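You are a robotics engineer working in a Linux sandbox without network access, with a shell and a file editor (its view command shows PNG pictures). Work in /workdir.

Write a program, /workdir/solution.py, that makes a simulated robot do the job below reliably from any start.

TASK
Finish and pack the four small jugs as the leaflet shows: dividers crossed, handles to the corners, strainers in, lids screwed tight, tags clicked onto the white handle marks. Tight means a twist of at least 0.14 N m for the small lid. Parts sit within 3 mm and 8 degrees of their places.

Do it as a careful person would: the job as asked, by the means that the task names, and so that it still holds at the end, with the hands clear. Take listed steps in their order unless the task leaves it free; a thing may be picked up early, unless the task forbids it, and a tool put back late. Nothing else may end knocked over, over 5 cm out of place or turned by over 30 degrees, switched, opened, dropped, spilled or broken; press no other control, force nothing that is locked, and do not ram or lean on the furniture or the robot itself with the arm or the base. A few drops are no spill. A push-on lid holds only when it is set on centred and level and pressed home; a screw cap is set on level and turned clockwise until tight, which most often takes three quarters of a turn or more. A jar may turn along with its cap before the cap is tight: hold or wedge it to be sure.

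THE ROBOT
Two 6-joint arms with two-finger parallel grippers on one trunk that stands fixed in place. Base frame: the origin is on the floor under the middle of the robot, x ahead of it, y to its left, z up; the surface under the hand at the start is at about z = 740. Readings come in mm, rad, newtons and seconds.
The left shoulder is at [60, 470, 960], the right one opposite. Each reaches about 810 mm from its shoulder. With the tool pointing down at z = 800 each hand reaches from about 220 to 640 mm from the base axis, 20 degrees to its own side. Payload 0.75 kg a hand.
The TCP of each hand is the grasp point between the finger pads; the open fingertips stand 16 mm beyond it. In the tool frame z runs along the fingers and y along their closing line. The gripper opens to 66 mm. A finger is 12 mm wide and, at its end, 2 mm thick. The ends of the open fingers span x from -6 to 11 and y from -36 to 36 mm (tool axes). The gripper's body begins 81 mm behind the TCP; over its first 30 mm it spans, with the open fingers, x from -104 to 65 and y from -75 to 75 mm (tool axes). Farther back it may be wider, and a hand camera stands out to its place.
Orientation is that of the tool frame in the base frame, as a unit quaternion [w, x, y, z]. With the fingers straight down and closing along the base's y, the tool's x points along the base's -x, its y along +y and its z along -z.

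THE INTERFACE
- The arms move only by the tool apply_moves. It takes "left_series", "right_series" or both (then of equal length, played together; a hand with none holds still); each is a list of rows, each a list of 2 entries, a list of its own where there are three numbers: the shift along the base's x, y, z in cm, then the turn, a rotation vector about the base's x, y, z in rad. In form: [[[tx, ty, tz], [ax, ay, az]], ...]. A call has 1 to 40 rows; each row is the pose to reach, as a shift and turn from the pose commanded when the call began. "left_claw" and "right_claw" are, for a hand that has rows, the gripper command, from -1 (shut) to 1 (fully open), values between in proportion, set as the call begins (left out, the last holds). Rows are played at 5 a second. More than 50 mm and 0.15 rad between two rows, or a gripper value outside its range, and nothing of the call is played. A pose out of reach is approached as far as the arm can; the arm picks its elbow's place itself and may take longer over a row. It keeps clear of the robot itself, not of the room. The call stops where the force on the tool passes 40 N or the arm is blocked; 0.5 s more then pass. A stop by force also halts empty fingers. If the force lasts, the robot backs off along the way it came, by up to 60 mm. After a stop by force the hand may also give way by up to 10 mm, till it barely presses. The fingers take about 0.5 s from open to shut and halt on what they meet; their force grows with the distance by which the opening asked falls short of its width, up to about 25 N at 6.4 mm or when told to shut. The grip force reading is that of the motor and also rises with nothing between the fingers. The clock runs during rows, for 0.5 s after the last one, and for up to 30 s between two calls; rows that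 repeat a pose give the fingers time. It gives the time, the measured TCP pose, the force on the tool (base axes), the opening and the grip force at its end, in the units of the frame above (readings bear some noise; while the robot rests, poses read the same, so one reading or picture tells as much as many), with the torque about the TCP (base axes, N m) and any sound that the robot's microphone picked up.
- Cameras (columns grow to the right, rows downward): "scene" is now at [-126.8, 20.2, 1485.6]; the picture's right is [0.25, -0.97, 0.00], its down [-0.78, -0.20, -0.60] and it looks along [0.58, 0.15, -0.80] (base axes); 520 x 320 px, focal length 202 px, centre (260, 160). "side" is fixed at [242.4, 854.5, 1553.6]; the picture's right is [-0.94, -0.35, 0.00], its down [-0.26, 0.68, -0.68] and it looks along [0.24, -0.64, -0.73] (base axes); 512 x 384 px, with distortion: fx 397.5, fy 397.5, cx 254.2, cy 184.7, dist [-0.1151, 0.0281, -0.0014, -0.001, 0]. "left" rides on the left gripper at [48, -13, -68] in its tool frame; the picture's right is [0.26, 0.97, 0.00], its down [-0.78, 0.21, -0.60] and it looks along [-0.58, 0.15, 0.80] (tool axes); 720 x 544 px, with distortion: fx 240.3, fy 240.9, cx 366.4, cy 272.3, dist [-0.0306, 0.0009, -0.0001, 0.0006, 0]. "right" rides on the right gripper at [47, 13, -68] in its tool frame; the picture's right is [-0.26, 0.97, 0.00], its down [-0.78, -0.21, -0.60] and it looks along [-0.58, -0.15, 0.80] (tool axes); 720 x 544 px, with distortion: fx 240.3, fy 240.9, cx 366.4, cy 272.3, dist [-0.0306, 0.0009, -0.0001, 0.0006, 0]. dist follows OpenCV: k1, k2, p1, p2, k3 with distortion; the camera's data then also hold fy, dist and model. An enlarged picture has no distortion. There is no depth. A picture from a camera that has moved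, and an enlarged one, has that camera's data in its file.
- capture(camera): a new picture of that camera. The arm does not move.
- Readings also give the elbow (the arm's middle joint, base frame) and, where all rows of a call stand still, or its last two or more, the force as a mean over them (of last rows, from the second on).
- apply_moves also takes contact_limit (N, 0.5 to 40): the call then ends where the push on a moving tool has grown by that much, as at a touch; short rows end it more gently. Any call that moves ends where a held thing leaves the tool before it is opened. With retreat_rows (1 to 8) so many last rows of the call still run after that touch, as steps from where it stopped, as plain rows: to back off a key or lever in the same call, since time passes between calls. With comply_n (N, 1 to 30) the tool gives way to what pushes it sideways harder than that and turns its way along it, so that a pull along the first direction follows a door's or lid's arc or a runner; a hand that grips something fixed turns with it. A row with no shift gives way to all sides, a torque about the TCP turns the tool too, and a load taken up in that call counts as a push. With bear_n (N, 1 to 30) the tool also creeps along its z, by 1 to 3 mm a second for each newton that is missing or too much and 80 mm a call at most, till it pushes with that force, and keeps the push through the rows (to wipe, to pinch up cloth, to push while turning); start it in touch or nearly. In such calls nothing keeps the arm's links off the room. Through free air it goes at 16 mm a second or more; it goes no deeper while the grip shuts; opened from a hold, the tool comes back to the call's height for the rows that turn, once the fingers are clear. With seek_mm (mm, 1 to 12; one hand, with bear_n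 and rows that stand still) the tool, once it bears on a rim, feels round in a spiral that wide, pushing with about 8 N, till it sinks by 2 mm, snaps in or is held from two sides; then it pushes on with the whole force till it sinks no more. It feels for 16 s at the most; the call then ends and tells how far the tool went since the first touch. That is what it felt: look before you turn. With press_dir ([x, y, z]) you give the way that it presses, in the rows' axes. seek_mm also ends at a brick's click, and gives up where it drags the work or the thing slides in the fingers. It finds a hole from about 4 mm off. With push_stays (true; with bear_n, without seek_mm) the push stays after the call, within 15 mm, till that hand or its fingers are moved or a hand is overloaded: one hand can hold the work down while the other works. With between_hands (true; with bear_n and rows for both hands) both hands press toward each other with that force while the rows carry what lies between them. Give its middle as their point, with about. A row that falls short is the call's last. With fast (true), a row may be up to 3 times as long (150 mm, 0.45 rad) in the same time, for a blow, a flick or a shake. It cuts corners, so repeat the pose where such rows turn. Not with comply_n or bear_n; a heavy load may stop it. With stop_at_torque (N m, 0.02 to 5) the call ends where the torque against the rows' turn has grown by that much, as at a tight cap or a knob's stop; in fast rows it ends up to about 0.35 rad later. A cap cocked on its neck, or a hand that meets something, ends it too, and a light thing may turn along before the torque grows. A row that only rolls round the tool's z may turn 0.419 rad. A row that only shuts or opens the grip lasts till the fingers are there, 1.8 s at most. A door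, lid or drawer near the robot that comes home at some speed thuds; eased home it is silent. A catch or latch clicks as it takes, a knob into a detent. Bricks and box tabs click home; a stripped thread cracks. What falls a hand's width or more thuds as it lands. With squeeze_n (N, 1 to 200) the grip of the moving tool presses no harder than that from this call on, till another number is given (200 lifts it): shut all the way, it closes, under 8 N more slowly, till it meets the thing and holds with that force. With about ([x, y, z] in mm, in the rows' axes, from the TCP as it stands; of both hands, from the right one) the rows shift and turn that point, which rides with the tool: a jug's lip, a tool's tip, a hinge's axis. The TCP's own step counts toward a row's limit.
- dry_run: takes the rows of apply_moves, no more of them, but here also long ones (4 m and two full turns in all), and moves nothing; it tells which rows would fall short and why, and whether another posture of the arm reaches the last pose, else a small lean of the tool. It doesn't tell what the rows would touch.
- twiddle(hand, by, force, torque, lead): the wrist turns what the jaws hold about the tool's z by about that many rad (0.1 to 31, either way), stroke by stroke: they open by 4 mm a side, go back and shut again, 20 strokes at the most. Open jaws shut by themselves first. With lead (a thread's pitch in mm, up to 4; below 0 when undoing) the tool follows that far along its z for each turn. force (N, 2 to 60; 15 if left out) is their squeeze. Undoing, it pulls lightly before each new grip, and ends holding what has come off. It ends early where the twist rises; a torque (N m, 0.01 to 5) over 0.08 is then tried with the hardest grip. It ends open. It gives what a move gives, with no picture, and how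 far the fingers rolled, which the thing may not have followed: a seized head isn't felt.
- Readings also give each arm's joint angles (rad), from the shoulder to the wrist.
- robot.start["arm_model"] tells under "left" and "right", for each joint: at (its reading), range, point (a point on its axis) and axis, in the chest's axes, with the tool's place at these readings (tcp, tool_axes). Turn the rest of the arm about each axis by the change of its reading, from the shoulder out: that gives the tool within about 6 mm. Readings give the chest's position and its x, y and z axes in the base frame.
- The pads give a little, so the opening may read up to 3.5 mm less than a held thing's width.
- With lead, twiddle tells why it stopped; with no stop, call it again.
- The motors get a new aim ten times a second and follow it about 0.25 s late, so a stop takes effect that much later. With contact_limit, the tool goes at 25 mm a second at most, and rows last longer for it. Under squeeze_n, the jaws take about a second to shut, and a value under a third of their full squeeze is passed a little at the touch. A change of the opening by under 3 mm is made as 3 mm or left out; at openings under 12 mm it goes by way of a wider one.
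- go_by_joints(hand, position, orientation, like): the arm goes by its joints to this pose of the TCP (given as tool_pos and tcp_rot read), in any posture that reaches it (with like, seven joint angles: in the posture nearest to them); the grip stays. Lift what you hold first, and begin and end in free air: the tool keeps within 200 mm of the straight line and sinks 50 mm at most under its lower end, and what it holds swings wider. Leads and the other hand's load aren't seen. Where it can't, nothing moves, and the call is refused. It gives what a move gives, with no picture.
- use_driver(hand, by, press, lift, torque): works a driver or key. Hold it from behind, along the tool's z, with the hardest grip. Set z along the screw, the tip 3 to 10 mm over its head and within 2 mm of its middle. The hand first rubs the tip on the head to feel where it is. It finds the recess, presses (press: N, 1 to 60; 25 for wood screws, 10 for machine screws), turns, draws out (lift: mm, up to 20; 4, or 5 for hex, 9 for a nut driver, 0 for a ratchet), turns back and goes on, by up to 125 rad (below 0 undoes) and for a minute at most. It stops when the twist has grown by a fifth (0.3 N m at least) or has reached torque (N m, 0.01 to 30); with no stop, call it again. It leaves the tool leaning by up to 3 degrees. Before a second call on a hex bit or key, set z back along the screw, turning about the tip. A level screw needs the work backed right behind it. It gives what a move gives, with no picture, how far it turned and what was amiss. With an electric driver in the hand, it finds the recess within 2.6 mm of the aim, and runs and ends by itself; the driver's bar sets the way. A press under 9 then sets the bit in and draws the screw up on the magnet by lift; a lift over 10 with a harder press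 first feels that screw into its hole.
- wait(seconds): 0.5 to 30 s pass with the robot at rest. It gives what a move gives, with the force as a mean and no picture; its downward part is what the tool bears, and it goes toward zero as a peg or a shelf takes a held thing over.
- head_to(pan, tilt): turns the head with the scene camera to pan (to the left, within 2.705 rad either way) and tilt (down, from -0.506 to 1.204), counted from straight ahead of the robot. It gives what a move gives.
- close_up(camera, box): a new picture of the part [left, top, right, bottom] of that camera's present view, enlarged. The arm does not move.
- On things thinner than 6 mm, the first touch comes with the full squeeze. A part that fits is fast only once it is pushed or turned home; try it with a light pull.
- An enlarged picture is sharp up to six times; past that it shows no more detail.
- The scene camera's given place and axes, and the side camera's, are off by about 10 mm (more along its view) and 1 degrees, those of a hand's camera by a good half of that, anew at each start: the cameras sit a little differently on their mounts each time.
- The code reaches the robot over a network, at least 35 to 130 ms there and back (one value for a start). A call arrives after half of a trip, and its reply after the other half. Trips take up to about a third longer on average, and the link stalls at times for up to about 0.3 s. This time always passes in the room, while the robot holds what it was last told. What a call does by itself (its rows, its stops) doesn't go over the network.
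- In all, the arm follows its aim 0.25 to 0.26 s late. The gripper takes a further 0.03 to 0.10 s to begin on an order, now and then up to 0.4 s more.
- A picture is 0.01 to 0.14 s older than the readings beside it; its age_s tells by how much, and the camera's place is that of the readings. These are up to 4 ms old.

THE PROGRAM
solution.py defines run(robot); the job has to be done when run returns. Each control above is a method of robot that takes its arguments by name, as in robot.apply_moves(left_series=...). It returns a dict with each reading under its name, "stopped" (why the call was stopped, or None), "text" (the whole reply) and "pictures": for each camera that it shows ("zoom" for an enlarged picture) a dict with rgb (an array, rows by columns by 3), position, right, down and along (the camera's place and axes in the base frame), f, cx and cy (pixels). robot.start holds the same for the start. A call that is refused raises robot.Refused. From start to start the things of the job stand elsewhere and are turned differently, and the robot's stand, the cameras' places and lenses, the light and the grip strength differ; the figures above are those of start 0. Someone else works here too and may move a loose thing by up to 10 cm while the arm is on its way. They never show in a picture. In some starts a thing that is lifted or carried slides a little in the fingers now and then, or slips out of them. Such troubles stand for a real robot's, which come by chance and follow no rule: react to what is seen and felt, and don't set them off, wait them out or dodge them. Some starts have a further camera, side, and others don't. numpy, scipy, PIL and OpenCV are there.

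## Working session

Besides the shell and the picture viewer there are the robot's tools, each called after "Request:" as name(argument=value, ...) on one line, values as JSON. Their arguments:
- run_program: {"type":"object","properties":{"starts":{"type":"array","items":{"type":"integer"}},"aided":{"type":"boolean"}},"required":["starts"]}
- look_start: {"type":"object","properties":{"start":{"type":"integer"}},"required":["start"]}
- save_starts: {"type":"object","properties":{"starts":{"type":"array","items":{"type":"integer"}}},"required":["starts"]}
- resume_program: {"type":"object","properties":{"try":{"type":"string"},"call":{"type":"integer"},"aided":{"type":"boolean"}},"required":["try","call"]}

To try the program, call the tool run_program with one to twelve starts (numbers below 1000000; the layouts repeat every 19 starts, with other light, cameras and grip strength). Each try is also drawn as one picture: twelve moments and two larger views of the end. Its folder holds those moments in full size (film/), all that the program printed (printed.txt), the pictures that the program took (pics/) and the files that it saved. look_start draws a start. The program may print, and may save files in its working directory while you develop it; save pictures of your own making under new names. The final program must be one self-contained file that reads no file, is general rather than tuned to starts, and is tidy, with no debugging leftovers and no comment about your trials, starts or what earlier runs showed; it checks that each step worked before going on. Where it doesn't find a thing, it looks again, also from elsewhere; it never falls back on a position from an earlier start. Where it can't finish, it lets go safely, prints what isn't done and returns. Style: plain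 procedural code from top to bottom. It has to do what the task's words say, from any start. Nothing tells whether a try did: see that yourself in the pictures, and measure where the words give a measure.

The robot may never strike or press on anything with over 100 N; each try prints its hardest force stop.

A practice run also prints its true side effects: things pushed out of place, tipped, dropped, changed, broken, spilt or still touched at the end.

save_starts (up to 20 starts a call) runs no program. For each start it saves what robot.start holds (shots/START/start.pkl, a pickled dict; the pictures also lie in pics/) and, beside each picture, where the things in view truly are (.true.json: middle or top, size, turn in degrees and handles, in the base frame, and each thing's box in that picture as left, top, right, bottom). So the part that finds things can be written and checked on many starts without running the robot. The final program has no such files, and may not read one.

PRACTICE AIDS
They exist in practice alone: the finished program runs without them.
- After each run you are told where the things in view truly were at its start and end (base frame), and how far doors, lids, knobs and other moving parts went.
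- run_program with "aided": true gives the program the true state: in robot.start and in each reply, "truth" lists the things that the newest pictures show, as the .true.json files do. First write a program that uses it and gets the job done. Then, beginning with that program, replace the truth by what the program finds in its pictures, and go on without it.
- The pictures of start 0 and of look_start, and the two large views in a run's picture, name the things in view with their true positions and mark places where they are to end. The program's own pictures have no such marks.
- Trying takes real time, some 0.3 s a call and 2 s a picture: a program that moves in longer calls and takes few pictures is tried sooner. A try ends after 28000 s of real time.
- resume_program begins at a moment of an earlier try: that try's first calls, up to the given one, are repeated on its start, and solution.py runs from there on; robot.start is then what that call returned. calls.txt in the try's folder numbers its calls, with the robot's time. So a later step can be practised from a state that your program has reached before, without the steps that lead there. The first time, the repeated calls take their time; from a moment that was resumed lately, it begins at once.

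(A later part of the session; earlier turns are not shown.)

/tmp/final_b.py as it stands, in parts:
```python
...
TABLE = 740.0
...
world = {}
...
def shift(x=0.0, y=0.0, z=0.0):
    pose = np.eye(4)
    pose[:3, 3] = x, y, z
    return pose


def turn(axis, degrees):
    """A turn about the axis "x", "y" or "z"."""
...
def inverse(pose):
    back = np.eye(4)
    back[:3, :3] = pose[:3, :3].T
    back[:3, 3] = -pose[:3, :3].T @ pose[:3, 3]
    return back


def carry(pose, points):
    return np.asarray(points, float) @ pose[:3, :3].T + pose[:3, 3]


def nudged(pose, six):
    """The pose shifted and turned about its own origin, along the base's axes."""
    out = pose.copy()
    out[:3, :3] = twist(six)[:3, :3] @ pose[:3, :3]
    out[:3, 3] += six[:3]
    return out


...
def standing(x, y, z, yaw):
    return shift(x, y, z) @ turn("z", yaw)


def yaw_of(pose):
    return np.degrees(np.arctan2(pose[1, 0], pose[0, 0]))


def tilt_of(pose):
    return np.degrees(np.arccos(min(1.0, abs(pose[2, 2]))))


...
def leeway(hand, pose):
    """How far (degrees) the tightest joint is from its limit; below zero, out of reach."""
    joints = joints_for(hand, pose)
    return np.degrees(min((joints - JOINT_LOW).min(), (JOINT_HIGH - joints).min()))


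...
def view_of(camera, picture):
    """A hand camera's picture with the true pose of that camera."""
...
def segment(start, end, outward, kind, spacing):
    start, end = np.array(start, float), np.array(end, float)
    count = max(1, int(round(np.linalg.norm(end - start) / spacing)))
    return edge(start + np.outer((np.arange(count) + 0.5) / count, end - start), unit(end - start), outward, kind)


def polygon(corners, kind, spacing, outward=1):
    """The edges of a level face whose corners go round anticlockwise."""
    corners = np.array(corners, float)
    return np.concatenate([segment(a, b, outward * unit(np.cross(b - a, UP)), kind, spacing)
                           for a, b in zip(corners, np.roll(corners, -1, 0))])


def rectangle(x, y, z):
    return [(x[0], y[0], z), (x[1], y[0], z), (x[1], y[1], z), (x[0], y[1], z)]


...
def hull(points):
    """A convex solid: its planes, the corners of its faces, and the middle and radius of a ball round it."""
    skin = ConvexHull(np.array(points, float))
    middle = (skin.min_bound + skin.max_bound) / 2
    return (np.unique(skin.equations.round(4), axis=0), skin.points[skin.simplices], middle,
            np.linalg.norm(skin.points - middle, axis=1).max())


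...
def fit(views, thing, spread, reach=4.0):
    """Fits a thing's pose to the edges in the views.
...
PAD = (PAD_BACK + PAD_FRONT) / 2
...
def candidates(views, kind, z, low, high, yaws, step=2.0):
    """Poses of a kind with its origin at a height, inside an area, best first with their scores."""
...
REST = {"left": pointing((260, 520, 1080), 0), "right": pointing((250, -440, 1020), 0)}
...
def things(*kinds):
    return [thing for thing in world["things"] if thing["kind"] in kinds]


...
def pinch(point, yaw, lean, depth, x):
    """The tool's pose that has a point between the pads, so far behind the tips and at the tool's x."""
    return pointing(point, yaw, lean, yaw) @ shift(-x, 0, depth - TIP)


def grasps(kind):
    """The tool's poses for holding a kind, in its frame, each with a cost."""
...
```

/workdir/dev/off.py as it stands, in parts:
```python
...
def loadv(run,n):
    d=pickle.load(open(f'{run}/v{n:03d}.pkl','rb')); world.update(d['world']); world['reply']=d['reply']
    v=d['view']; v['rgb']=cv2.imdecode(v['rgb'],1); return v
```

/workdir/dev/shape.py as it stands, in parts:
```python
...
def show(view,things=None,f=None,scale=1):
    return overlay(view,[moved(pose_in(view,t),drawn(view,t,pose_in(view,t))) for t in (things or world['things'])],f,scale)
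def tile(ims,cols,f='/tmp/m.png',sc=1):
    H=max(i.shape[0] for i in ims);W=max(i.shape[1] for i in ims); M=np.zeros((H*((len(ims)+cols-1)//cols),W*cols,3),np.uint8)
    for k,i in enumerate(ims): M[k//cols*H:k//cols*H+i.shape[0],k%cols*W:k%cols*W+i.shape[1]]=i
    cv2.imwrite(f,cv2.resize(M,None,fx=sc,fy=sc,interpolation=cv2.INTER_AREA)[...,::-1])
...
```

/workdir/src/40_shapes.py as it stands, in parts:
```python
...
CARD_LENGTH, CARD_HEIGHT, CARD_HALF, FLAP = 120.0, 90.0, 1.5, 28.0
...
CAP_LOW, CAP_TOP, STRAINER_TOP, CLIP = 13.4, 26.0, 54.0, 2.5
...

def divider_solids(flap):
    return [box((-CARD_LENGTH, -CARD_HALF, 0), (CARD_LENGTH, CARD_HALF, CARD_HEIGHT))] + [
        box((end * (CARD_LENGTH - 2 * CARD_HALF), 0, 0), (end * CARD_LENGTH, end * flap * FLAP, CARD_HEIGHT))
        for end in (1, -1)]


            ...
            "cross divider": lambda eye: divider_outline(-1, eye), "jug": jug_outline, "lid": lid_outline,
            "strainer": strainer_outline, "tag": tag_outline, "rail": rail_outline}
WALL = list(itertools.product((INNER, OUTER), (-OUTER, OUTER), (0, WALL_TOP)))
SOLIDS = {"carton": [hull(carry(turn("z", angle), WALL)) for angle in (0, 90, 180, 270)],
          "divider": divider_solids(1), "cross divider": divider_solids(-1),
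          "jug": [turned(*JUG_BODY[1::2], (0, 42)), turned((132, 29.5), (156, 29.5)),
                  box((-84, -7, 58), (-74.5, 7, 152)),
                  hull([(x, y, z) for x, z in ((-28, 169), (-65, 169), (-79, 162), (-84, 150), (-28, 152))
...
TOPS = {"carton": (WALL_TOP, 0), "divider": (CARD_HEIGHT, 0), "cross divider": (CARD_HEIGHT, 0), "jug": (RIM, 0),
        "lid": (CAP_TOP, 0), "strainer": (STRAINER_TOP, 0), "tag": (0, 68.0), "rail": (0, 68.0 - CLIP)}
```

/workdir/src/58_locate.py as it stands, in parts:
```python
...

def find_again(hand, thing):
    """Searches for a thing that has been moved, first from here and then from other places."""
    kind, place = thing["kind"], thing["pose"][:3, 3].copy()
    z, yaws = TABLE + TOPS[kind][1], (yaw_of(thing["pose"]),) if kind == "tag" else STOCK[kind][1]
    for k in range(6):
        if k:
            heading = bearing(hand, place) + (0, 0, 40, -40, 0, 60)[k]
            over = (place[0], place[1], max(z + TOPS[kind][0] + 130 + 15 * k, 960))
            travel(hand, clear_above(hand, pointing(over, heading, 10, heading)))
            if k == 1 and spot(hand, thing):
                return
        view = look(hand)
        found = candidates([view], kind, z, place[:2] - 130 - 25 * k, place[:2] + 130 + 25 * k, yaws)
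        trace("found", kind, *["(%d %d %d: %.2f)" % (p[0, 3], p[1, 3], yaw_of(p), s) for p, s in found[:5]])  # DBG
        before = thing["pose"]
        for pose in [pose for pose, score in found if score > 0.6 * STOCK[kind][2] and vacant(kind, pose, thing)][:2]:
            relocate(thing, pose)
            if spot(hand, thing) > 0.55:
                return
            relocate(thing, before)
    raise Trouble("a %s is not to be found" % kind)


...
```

```bash
cd /workdir; for s in 74 75 76; do echo "== $s"; grep wait runs/071_start$s/calls.txt | tr '\n' '|'; echo; done; grep -l "left the tool" runs/*/log.txt runs/*/printed.txt | tr '\n' ' '; echo; for f in $(grep -l "left the tool" runs/*/log.txt); do echo $f; grep -B4 -m1 "left the tool" $f | cut -c1-170; done
```

```text
== 74
283 436.1 s wait|286 441.3 s wait|1239 1760.6 s wait|1242 1766.0 s wait|
== 75
258 410.0 s wait|261 414.8 s wait|1231 1760.0 s wait|1233 1762.2 s wait|1321 1862.5 s wait|1324 1868.2 s wait|
== 76
536 815.5 s wait|538 817.6 s wait|1243 1769.5 s wait|1246 1774.8 s wait|
runs/047_start8/log.txt runs/048_start8/log.txt runs/061_start48/log.txt runs/061_start50/log.txt runs/063_start48/log.txt runs/069_start57/log.txt runs/069_start63/log.txt runs/047_start8/printed.txt runs/048_start8/printed.txt runs/061_start48/printed.txt runs/061_start50/printed.txt runs/063_start48/printed.txt runs/069_start57/printed.txt runs/069_start63/printed.txt runs/071_start74/printed.txt runs/071_start75/printed.txt runs/071_start80/printed.txt 
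runs/047_start8/log.txt
436.8 fit jug [75] [-0.6   0.76 -5.89  0.36  0.08  0.93] sd [0.6  0.39 0.14 0.14 0.21 0.13] found 155/172
436.8 fit jug [75] [-0.09  0.06 -0.05  0.02  0.03 -0.01] sd [0.59 0.38 0.14 0.14 0.21 0.13] found 153/172
436.8 hold jug pose [369.69 610.54 761.3 ] 32.78 tilt 0.59 found 0.89
436.8 route left 23 21.00 [20.741941370857603, 28.181158221746387]
439.3 play left 24 {} at [ 373.13  612.   1014.76] lag [-41.89 456.86 -18.35   1.08   7.88 -14.11] F [0.8, 0.2, 1.5] M [0.02, 0.1, 0.02] gap 0.00 20.00 ['stopped in row 5
runs/048_start8/log.txt
444.6 view 78 left
444.6 fit jug [78] [ 0.05  0.01  0.    0.01 -0.02  0.02] sd [0.59 0.39 0.15 0.14 0.21 0.14] found 149/172
444.6 fit jug [78] [-0.01  0.    0.    0.    0.    0.  ] sd [0.6  0.39 0.15 0.14 0.21 0.14] found 149/172
444.6 hold jug pose [369.94 611.3  774.97] 32.66 tilt 0.50 found 0.87
446.8 play left 5 {} at [375.25 612.43 960.25] lag [-2.05 -1.62 -5.6  -1.2   0.84 -0.18] F [-0.4, 0.3, -0.7] M [0.07, 0.12, 0.03] gap 0.00 21.50 ['stopped in row 5 (left 
runs/061_start48/log.txt
706.5 AT lid [-0.13  0.44 -2.18 -0.07 -0.08 -0.07]
708.2 play left 4 {'squeeze_n': 200, 'left_claw': np.float64(-1.0)} at [317.7   36.73 769.16] lag [-1.11  0.72  2.91 -0.25 -0.84 -0.12] F [0.0, -0.5, 4.3] M [0.03, 0.0, -
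709.8 play left 5 {} at [316.83  35.65 799.61] lag [ -6.11   6.89 -15.33   1.68   0.68  -0.15] F [0.8, -2.7, -5.3] M [0.0, -0.03, 0.0] gap 57.40 32.80 
709.8 route left 36 0 180 4.13 [12, 18]
719.5 play left 37 {} at [519.77 178.71 973.76] lag [-0.08 -1.39 -5.15  1.88  0.85 -0.11] F [0.6, -0.7, 0.9] M [-0.03, 0.15, 0.03] gap 0.00 25.00 ['stopped in row 37 (lef
runs/061_start50/log.txt
177.9 fit divider [31] [-1.02 -0.18 -0.22  1.34 -1.93  2.01] sd [1.39 1.98 1.95 2.15 0.68 0.5 ] found 20/44
177.9 fit divider [31] [ 0.18  0.24  0.15 -0.61 -0.46 -0.95] sd [1.   1.7  1.41 1.55 0.6  0.49] found 15/71
177.9 fit divider [31] [ 0.44 -0.22 -0.24  0.6  -0.24  0.13] sd [0.98 1.7  1.26 1.52 0.58 0.55] found 14/73
177.9 hold divider pose [527.93 -93.3  823.78] -84.82 tilt 25.86 found 0.45
180.9 play right 7 {} at [ 517.95 -208.61  876.06] lag [-2.37 -5.28  1.66  4.5  -1.2   0.94] F [-5.6, -3.2, -1.2] M [0.03, -0.19, 0.02] gap 0.00 25.80 ['stopped in row 5 
runs/063_start48/log.txt
708.7 AT lid [ 0.9  -1.84  0.28 -0.66 -0.32 -0.01]
710.4 play left 4 {'squeeze_n': 200, 'left_claw': np.float64(-1.0)} at [318.61  34.32 771.85] lag [-1.34  0.24  3.26 -0.31 -0.59 -0.4 ] F [0.3, 0.9, 3.8] M [0.06, 0.04, -
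712.1 play left 5 {} at [318.38  34.86 801.62] lag [ -5.38   7.39 -15.67   1.87   0.57  -0.27] F [0.0, -0.7, -5.7] M [-0.15, -0.15, -0.01] gap 57.40 33.00 
712.1 route left 31 0 140 5.38 [11, 18]
721.5 play left 32 {} at [520.57 178.48 966.71] lag [ 0.13 -0.88 -1.31  1.77  0.33  0.05] F [1.3, -1.4, 0.9] M [0.0, 0.1, -0.01] gap 0.00 24.20 ['stopped in row 32 (left 
runs/069_start57/log.txt
1362.7 view 196 right
1362.7 fit rail [196] [ 0.54  3.77 -0.    0.01 -0.   -0.01] sd [0.09 0.16 0.05 0.14 0.15 0.06] found 48/50
1362.7 match rail [456.01 -96.23 808.91] -90.66 0.01 by [ 0.54  3.77 -0.    0.01 -0.   -0.01] found 0.96 0.96
1362.7 route right 3 0 0 0.00 [1, 25]
1365.7 play right 4 {} at [481.37 -25.15 884.61] lag [  2.7   -1.59 -19.05  -2.2    0.74  -0.49] F [6.0, 7.0, 1.6] M [-0.13, 0.07, 0.0] gap 0.00 25.10 ['stopped in row 4 
runs/069_start63/log.txt
318.3 fit jug [55] [ 0.76 -0.01 -0.05  0.03 -0.41  0.01] sd [0.43 0.27 0.11 0.1  0.15 0.12] found 178/209
318.3 fit jug [55] [ 0.05 -0.01  0.   -0.   -0.02 -0.  ] sd [0.43 0.27 0.11 0.1  0.15 0.12] found 179/209
318.3 hold jug pose [369.18 605.67 766.8 ] 35.61 tilt 0.32 found 0.86
318.3 route left 50 0 180 0.00 [26, 28]
321.7 play left 40 {} at [372.48 607.51 978.24] lag [-109.74  269.91 -126.25   -0.56    4.88  137.76] F [0.7, 0.5, 1.5] M [0.02, 0.14, -0.05] gap 0.00 19.90 ['stopped in 
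```

```bash
cd /workdir; cat > dev/sheet.py <<'E'
import cv2,numpy as np,json,sys,glob,re,os
run=sys.argv[1]; names=sys.argv[2:]; w=480; ims=[]
for n in names:
    f=glob.glob('runs/%s/pics/%03d_*.png'%(run,int(n)))[0]; im=cv2.resize(cv2.imread(f),(w,int(w*544/720))); j=json.load(open(f[:-3]+'json'))
    cv2.putText(im,os.path.basename(f)+' '+str(np.round(j['position'])),(5,15),0,0.5,(0,255,255),1); ims.append(im)
while len(ims)%3: ims.append(0*ims[0])
cv2.imwrite('/tmp/m.png',np.vstack([np.hstack(ims[i:i+3]) for i in range(0,len(ims),3)]))
E
for s in 74 75; do python - $s <<'E'
import sys,glob,json,os,numpy as np
s=sys.argv[1]
calls=[l.split() for l in open(f'runs/071_start{s}/calls.txt') if l[0].isdigit()]
pc=[c for c in calls if c[3] in('capture','close_up')]
pics=sorted([f for f in glob.glob(f'runs/071_start{s}/pics/*.json') if not os.path.basename(f).startswith('000')],key=lambda f:int(os.path.basename(f).split('_')[0]))
print(len(pc),len(pics))
t0={'74':436,'75':410}[s]
for c,f in zip(pc,pics):
    if t0-25<float(c[1])<t0+15: print(c[:2],os.path.basename(f),np.round(json.load(open(f))['position']))
print([' '.join(c[:2]+c[3:]) for c in calls if t0-10<float(c[1])<t0+2])
E
done
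```

```text
265 265
['268', '418.2'] 303_zoom.json [ 375.  120. 1059.]
['269', '418.3'] 304_zoom.json [ 375.  120. 1059.]
['271', '421.7'] 307_zoom.json [ 325.  396. 1052.]
['273', '423.4'] 309_zoom.json [ 322.  397. 1016.]
['281', '432.6'] 317_zoom.json [323. 397. 992.]
['288', '442.3'] 324_zoom.json [ 325.  396. 1082.]
['290', '444.1'] 327_zoom.json [ 323.  396. 1048.]
['292', '445.8'] 329_zoom.json [ 324.  395. 1016.]
['276 427.2 apply_moves', '277 428.3 apply_moves', '278 429.5 apply_moves', '279 431.0 apply_moves', '280 432.6 apply_moves', '281 432.6 close_up', '282 435.1 apply_moves', '283 436.1 wait']
300 300
['245', '391.5'] 279_zoom.json [ 565.  338. 1062.]
['246', '391.7'] 280_zoom.json [ 565.  338. 1062.]
['248', '397.1'] 282_zoom.json [ 568.  430. 1047.]
['250', '398.9'] 284_zoom.json [ 578.  427. 1014.]
['263', '415.9'] 298_zoom.json [ 566.  428. 1067.]
['265', '418.0'] 300_zoom.json [ 569.  428. 1053.]
['267', '419.8'] 302_zoom.json [ 574.  426. 1009.]
['251 400.4 apply_moves', '252 401.4 apply_moves', '253 402.6 apply_moves', '254 403.8 apply_moves', '255 404.9 apply_moves', '256 406.5 apply_moves', '257 408.9 apply_moves', '258 410.0 wait', '259 411.5 apply_moves']
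```

```bash
cd /workdir; cat dev/off.py; cat > /tmp/t1.py <<'E'
exec(open('/workdir/dev/off.py').read())
v=loadv('runs/072_start80',24)
print(world['right']['shoulder'],world['left']['shoulder'])
for kind,flap in (('divider',1),('cross divider',-1)):
  for yaw in (-150,-135,-120,-105,-90,-75,-60,-45):
    out=[]
    for lean in (45,60,75,90):
        best=[]
        for flip in (0,180):
            # flap at +x end, tool comes from flap side
            g=pinch((118.5,flap*17,60),90+flip,0,12,PAD)
            c=shift(118.5,flap*17,60); g=c@turn('x',-flap*lean)@inverse(c)@g
            m=standing(340,30,885,yaw)
            best.append(leeway('right',m@g))
        out.append('%d:%4.0f %4.0f'%(lean,*best))
    m=standing(340,30,885,yaw)
    ll=max(leeway('left',m@g) for g,c in grasps(kind) if abs(g[0,3])<60 and tilt_of(g)<1 and g[0,3]<0)
    print(kind,yaw,' | '.join(out),'left %.0f'%ll)
E
python /tmp/t1.py
```

```text
# offline access to the sources
import glob,pickle,sys,os
os.environ.setdefault('OMP_NUM_THREADS','1'); os.environ.setdefault('OPENBLAS_NUM_THREADS','1')
exec(compile(''.join(open(f).read() for f in sorted(glob.glob('/workdir/src/*.py')))+open('/workdir/dev/dbg.py').read(),'all','exec'))
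_log['off']='print'
np.set_printoptions(suppress=True,linewidth=200,precision=2)
class FakeRobot: pass
def fake(start):
    r=FakeRobot(); r.start=pickle.load(open(f'/workdir/shots/{start%19}/start.pkl','rb')); set_up(r)
def old(f):
    p=pickle.load(open(f,'rb')); world['reply']=p['state']
    cam=min(HANDS,key=lambda h:np.linalg.norm(p['position']-p['state'][h+'_tool_pos']))
    return view_of(cam,p)
def loadv(run,n):
    d=pickle.load(open(f'{run}/v{n:03d}.pkl','rb')); world.update(d['world']); world['reply']=d['reply']
    v=d['view']; v['rgb']=cv2.imdecode(v['rgb'],1); return v
[  60. -470.  960.] [ 60. 470. 960.]
divider -150 45:  45   45 | 60:  27   28 | 75:  12   12 | 90:   1    1 left 27
divider -135 45:  46   46 | 60:  38   38 | 75:  26   26 | 90:  16   16 left 32
divider -120 45:  34   34 | 60:  27   27 | 75:  20   20 | 90:  12   12 left 36
divider -105 45:  18   18 | 60:   9    9 | 75:   2    2 | 90:  -4   -4 left 38
divider -90 45:  -3   -2 | 60: -16  -16 | 75: -19  -19 | 90: -21  -21 left 38
divider -75 45: -17  -17 | 60: -25  -25 | 75: -30  -30 | 90: -33  -33 left 39
divider -60 45: -21  -22 | 60: -31  -32 | 75: -40  -40 | 90: -44  -44 left 39
divider -45 45: -23  -23 | 60: -34  -35 | 75: -45  -46 | 90: -55  -55 left 39
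cross divider -150 45:  -5   -7 | 60: -17  -16 | 75: -20  -20 | 90: -22  -22 left 27
cross divider -135 45:  16   16 | 60:   7    7 | 75:  -0    0 | 90:  -6   -6 left 32
cross divider -120 45:  32   32 | 60:  25   25 | 75:  18   18 | 90:  10   11 left 36
cross divider -105 45:  46   45 | 60:  39   39 | 75:  27   28 | 90:  17   17 left 38
cross divider -90 45:  46   46 | 60:  29   29 | 75:  14   14 | 90:   3    3 left 38
cross divider -75 45:  30   30 | 60:  16   15 | 75:  -5   -6 | 90: -18  -18 left 39
cross divider -60 45:  14   14 | 60:  -3   -5 | 75: -32  -33 | 90: -44  -44 left 39
cross divider -45 45:   5    4 | 60: -49  -53 | 75: -69  -70 | 90: -73  -73 left 39
```

```bash
cd /workdir; python dev/sheet.py 071_start80 82 87 92 97 101 106 113 126 134; cat sv.py | head -40
```

```text
# sv.py run n n n ... : views with outlines -> /tmp/m.png
exec(open('/workdir/dev/off.py').read()); exec(open('/workdir/dev/shape.py').read())
_log['off']=True
run=sys.argv[1]; ims=[]; sc=float(os.environ.get('SC',.6)); raw=os.environ.get('RAW')
for n in sys.argv[2:]:
    v=loadv('runs/'+run,int(n)); im=v['rgb'].copy() if raw else show(v); cv2.putText(im,n,(5,25),0,.8,(255,255,0),2); ims.append(im)
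tile(ims,int(os.environ.get('C',3)),sc=sc)
```

View /tmp/m.png

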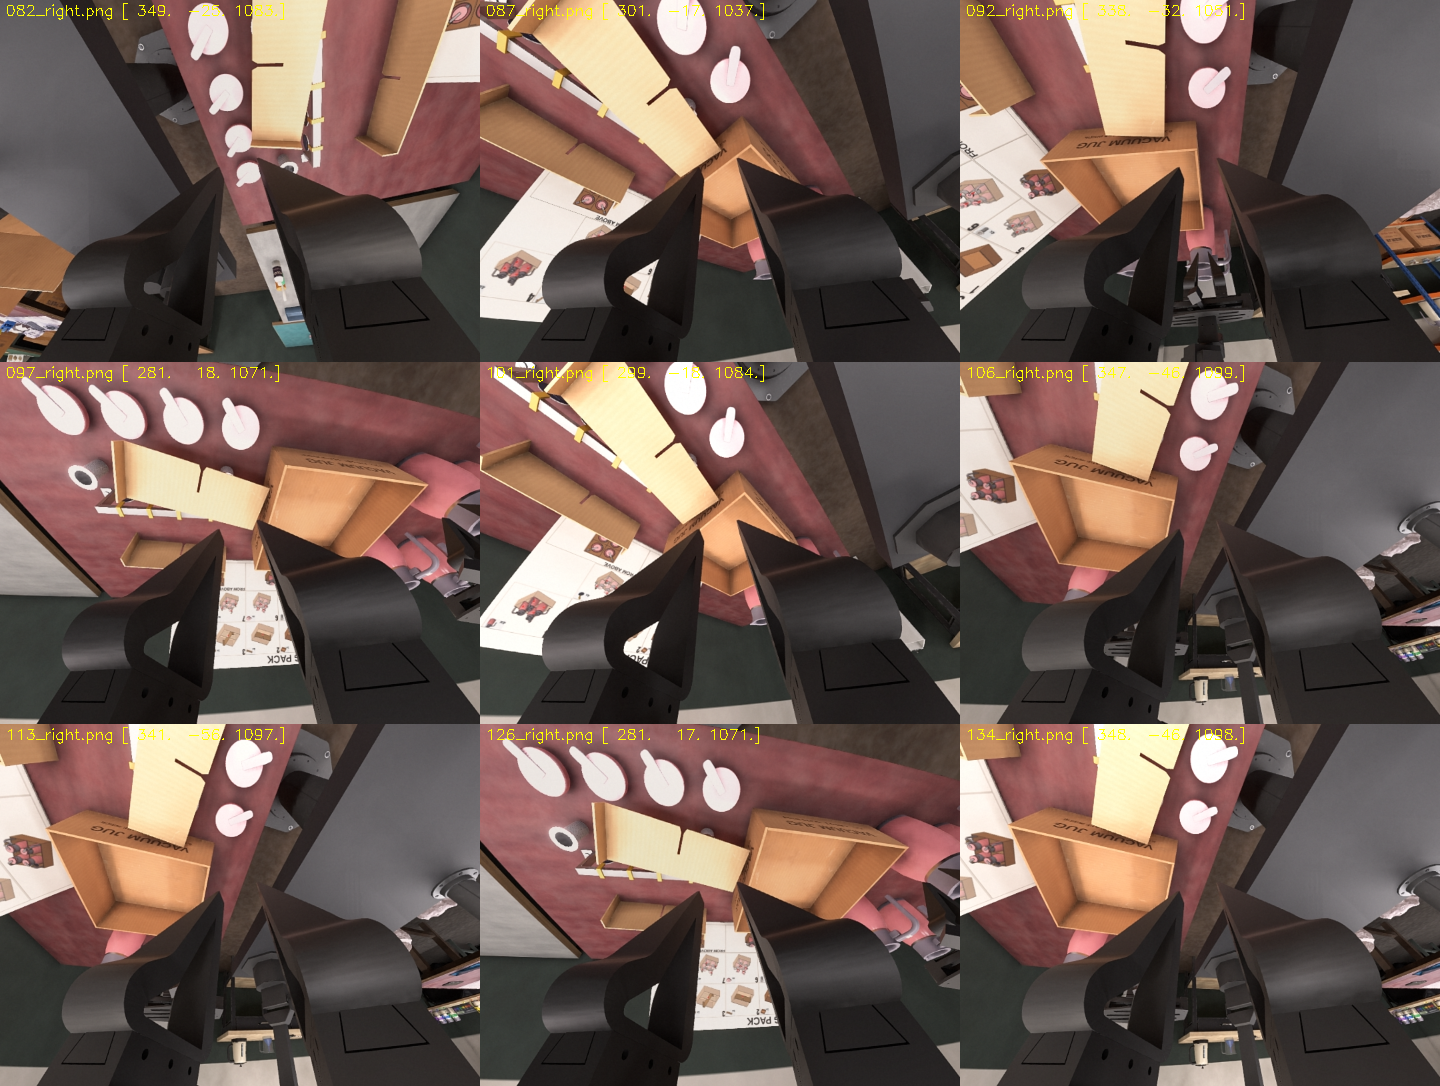

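```bash
cd /workdir; cp -r src /tmp/src_bak_071; cat dev/shape.py; cat > /tmp/ed.py <<'E'
def sub(f,a,b,n=1):
    f='/workdir/src/'+f; s=open(f).read(); assert s.count(a)==n,(f,a,s.count(a)); open(f,'w').write(s.replace(a,b))
E
python - <<'E'
exec(open('/tmp/ed.py').read())
sub('40_shapes.py','''def divider_solids(flap):''','''def fallen_divider_outline(eye):
    """Either divider on its side, with its origin in its middle; the flap at +x points up."""
    half, inner = CARD_HEIGHT / 2, CARD_LENGTH - 2 * CARD_HALF
    rows = [segment((-CARD_LENGTH, -half, CARD_HALF), (-CARD_LENGTH, half, CARD_HALF), (-1, 0, 0), "bright", 5),
            polygon(rectangle((inner, CARD_LENGTH), (-half, half), FLAP), "card top", 5)]
    if eye[0] < inner - 20:
        rows.append(segment((inner, -half, CARD_HALF), (inner, half, CARD_HALF), (1, 0, 0), "bright", 5))
    for side in (1, -1):
        y, x = side * half, inner if eye[0] < inner else CARD_LENGTH
        rows += [segment((-CARD_LENGTH, y, CARD_HALF), (inner, y, CARD_HALF), (0, side, 0), "card top", 6),
                 segment((x, y, 4), (x, y, FLAP - 2), (0, side, 0), "any", 3),
                 segment((2 * side, -37, CARD_HALF), (2 * side, -1, CARD_HALF), (-side, 0, 0), "bright", 4)]
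    return np.concatenate(rows)


def divider_solids(flap):''')
sub('40_shapes.py','''"strainer": strainer_outline, "tag": tag_outline, "rail": rail_outline}''','''"strainer": strainer_outline, "tag": tag_outline, "rail": rail_outline,
            "fallen divider": fallen_divider_outline}''')
sub('40_shapes.py','''"cross divider": divider_solids(-1),
''','''"cross divider": divider_solids(-1),
          "fallen divider": [hull(carry(ON_ITS_SIDE["divider"], solid[1].reshape(-1, 3))) for solid in divider_solids(1)],
''')
sub('40_shapes.py','''WALL = list(''','''# The pose of a thing in the frame that it has as a fallen one.
ON_ITS_SIDE = {"divider": turn("x", 90) @ shift(z=-CARD_HEIGHT / 2),
               "cross divider": turn("x", -90) @ shift(z=-CARD_HEIGHT / 2)}
WALL = list(''')
sub('40_shapes.py','''"rail": (0, 68.0 - CLIP)}''','''"rail": (0, 68.0 - CLIP),
        "fallen divider": (CARD_HALF, FLAP / 2)}''')
sub('58_locate.py','''def find_again(hand, thing):''','''def find_fallen(views, divider, area):
    """Searches views for a divider that lies on its side, on the table or on other things; tells whether it shows."""
    world["things"] = [thing for thing in world["things"] if thing is not divider]
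    finds = [find for view in views for height in range(15, 116, 20)
             for find in candidates([view], "fallen divider", TABLE + height, *area, range(0, 360, 3), 5.0)[:2]]
    best = (0.6, None)
    for (pose, score), flip in itertools.product(sorted(finds, key=lambda find: -find[1])[:6], (0, 180)):
        fallen = {"kind": "fallen divider", "pose": pose @ turn("z", flip), "on": None}
        for reach in (24, 12, 6, 3):
            nudge, _, found = fit(views, fallen, (8, 8, 10, 8, 6, 4), reach)
            fallen["pose"] = nudged(fallen["pose"], nudge)
        trace("FALLEN", pose[:3, 3], float(yaw_of(pose)), float(score), flip, "->", fallen["pose"][:3, 3], float(yaw_of(fallen["pose"])), float(tilt_of(fallen["pose"])), float(found))  # DBG
        best = max(best, (found, fallen), key=lambda option: option[0])
    world["things"].append(divider)
    divider.update(best[1] or {})
    return best[1] is not None


def find_again(hand, thing):''')
E
cat > /tmp/t2.py <<'E'
exec(open('/workdir/dev/off.py').read()); exec(open('/workdir/dev/shape.py').read())
import json,time
_t=trace
def trace(*a):
    if a[0]=='FALLEN': _t(*a)
def pic(run,n):
    f=glob.glob('runs/%s/pics/%03d_*.png'%(run,n))[0]; p=json.load(open(f[:-3]+'json')); p['rgb']=cv2.imread(f)[...,::-1].copy()
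    v=view_of('right',p); v['gaps']['right']=24; v['tools']['left']=REST['left']; return v
ims=[]
for run,ref,n,ns,kind,place in (('071_start80','runs/072_start80',24,(82,87,92,97),'divider',(340,0)),('071_start77','runs/072_start77',38,(131,134,139,143),'cross divider',(606,-98))):
    loadv(ref,n); views=[pic(run,k) for k in ns]; d=things(kind)[0]; t=time.time()
    print(find_fallen(views,d,(np.array(place)-180,np.array(place)+180)),d['pose'][:3,3],time.time()-t)
    ims+=[show(v) for v in views]
tile(ims,4,sc=.55)
E
python /tmp/t2.py
```

```text
from scipy.optimize import least_squares
def overlay(view,rowsets,f=None,scale=1,reach=None):
    im=cv2.resize(view['rgb'],None,fx=scale,fy=scale,interpolation=cv2.INTER_CUBIC)
    for rows in rowsets:
        if len(rows)==0: continue
        for p in project(view,rows[:,:3]):
            if np.isfinite(p).all(): cv2.circle(im,tuple(int(v) for v in ((p+0.5)*scale-0.5)*16),16,(0,255,0),-1,cv2.LINE_AA,4)
    if f: cv2.imwrite(f,im[...,::-1])
    return im
def show(view,things=None,f=None,scale=1):
    return overlay(view,[moved(pose_in(view,t),drawn(view,t,pose_in(view,t))) for t in (things or world['things'])],f,scale)
def tile(ims,cols,f='/tmp/m.png',sc=1):
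    H=max(i.shape[0] for i in ims);W=max(i.shape[1] for i in ims); M=np.zeros((H*((len(ims)+cols-1)//cols),W*cols,3),np.uint8)
    for k,i in enumerate(ims): M[k//cols*H:k//cols*H+i.shape[0],k%cols*W:k%cols*W+i.shape[1]]=i
    cv2.imwrite(f,cv2.resize(M,None,fx=sc,fy=sc,interpolation=cv2.INTER_AREA)[...,::-1])
def shapefit(items,x0,sd,reaches):
    """items: list of (view, fn(x)->rows in base frame with constant count, visible fn(rows))"""
    x=np.array(x0,float); sd=np.array(sd,float)
    for reach in reaches:
        A=np.diag(sd**-2); b=-(x-x0)/sd**2; tot=[]
        for view,fn,vis,idx in items:
            rows=fn(x); ok=vis(rows,x); r=rows[ok]
            if len(r)<3: continue
            px,ac,off,sure=nearest_edges(view,r,reach); J=np.zeros((len(r),len(x)))
            for k in idx:
                d=x.copy(); d[k]+=sd[k]*1e-3; J[:,k]=((project(view,fn(d)[ok][:,:3])-px)*ac).sum(1)/(sd[k]*1e-3)
            w=sure/(1+(off/(0.5*reach))**2)**2; A+=J.T*w@J; b+=J.T@(w*off); tot+=list(off[sure>0.2])
        x+=np.linalg.solve(A,b)
    print('n',len(tot),'mad px',1.48*np.median(np.abs(tot))); return x,np.sqrt(np.diag(np.linalg.inv(A)))
def warp(view,pose,axes,lo,hi,at,ppm,grid=10):
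    """picture on the plane of the thing's frame spanned by two axes (a right, b up), third coordinate = at"""
    a,b=axes; c=3-a-b; W=int((hi[0]-lo[0])*ppm); H=int((hi[1]-lo[1])*ppm)
    P=np.zeros((H,W,3)); P[...,a]=lo[0]+np.arange(W)/ppm; P[...,b]=(hi[1]-np.arange(H)/ppm)[:,None]; P[...,c]=at
    im=cv2.remap(view['rgb'],np.nan_to_num(project(view,carry(pose,P)),nan=-9).astype(np.float32),None,cv2.INTER_CUBIC); im=(255*(im/255.)**.7).astype(np.uint8); o=im.copy()
    for x in np.arange(np.ceil(lo[0]/grid)*grid,hi[0],grid): cv2.line(o,(int((x-lo[0])*ppm),0),(int((x-lo[0])*ppm),H),(0,255,0))
    for y in np.arange(np.ceil(lo[1]/grid)*grid,hi[1],grid): cv2.line(o,(0,int((hi[1]-y)*ppm)),(W,int((hi[1]-y)*ppm)),(0,255,0))
    im=cv2.addWeighted(im,.7,o,.3,0)
    for x in np.arange(np.ceil(lo[0]/grid)*grid,hi[0],grid): cv2.putText(im,'%d'%x,(int((x-lo[0])*ppm)-8,H-3),0,.35,(255,255,0))
    for y in np.arange(np.ceil(lo[1]/grid)*grid,hi[1],grid): cv2.putText(im,'%d'%y,(0,int((hi[1]-y)*ppm)+4),0,.35,(255,255,0))
    return im
def jugpose(x,y,yaw): return standing(x,y,740,yaw)@shift(20)
FALLEN [400. -25. 835.] -105.00 0.41 0 -> [414.51 -29.19 804.98] -102.59 11.06 0.96
FALLEN [400. -25. 835.] -105.00 0.41 180 -> [408.51 -24.56 822.07] 74.20 12.84 0.37
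FALLEN [410. -30. 815.] -105.00 0.39 0 -> [414.51 -29.19 804.98] -102.59 11.06 0.96
FALLEN [410. -30. 815.] -105.00 0.39 180 -> [408.51 -24.48 822.11] 74.17 12.90 0.37
FALLEN [410. -30. 815.] -105.00 0.39 0 -> [414.51 -29.19 804.98] -102.59 11.06 0.96
FALLEN [410. -30. 815.] -105.00 0.39 180 -> [408.51 -24.48 822.11] 74.17 12.90 0.37
FALLEN [415. -30. 795.] -102.00 0.31 0 -> [414.51 -29.19 804.98] -102.59 11.06 0.96
FALLEN [415. -30. 795.] -102.00 0.31 180 -> [415.22 -25.97 804.96] 77.22 11.47 0.41
FALLEN [415. -30. 815.] -102.00 0.30 0 -> [414.51 -29.19 804.98] -102.59 11.06 0.96
FALLEN [415. -30. 815.] -102.00 0.30 180 -> [408.54 -24.27 822.21] 74.09 13.09 0.38
FALLEN [400. -30. 835.] -105.00 0.29 0 -> [414.51 -29.19 804.98] -102.59 11.06 0.96
FALLEN [400. -30. 835.] -105.00 0.29 180 -> [408.55 -23.87 822.48] 73.93 13.38 0.37
True [414.51 -29.19 804.98] 10.471825122833252
FALLEN [516. -98. 755.] 90.00 0.34 0 -> [512.38 -96.34 757.42] 87.85 5.98 0.86
FALLEN [516. -98. 755.] 90.00 0.34 180 -> [512.21 -98.91 758.08] -92.17 6.40 0.36
FALLEN [ 501. -123.  815.] 90.00 0.31 0 -> [ 506.56 -100.92  784.84] 92.06 11.71 0.25
FALLEN [ 501. -123.  815.] 90.00 0.31 180 -> [ 506.49 -128.6   795.08] -86.67 20.52 0.08
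FALLEN [516. -98. 755.] 90.00 0.31 0 -> [512.38 -96.34 757.42] 87.85 5.98 0.86
FALLEN [516. -98. 755.] 90.00 0.31 180 -> [512.21 -98.91 758.08] -92.17 6.40 0.36
FALLEN [671.  27. 835.] -90.00 0.28 0 -> [677.28  30.58 824.91] -92.18 5.07 0.20
FALLEN [671.  27. 835.] -90.00 0.28 180 -> [700.91  47.38 789.07] 105.08 21.24 0.19
FALLEN [686.  37. 815.] 90.00 0.27 0 -> [699.98  40.17 791.99] 97.32 10.56 0.14
FALLEN [686.  37. 815.] 90.00 0.27 180 -> [677.28  30.59 824.91] -92.18 5.07 0.20
FALLEN [516. -98. 755.] 90.00 0.27 0 -> [512.38 -96.34 757.42] 87.85 5.98 0.86
FALLEN [516. -98. 755.] 90.00 0.27 180 -> [512.21 -98.91 758.08] -92.17 6.40 0.36
True [512.38 -96.34 757.42] 7.214215040206909
```

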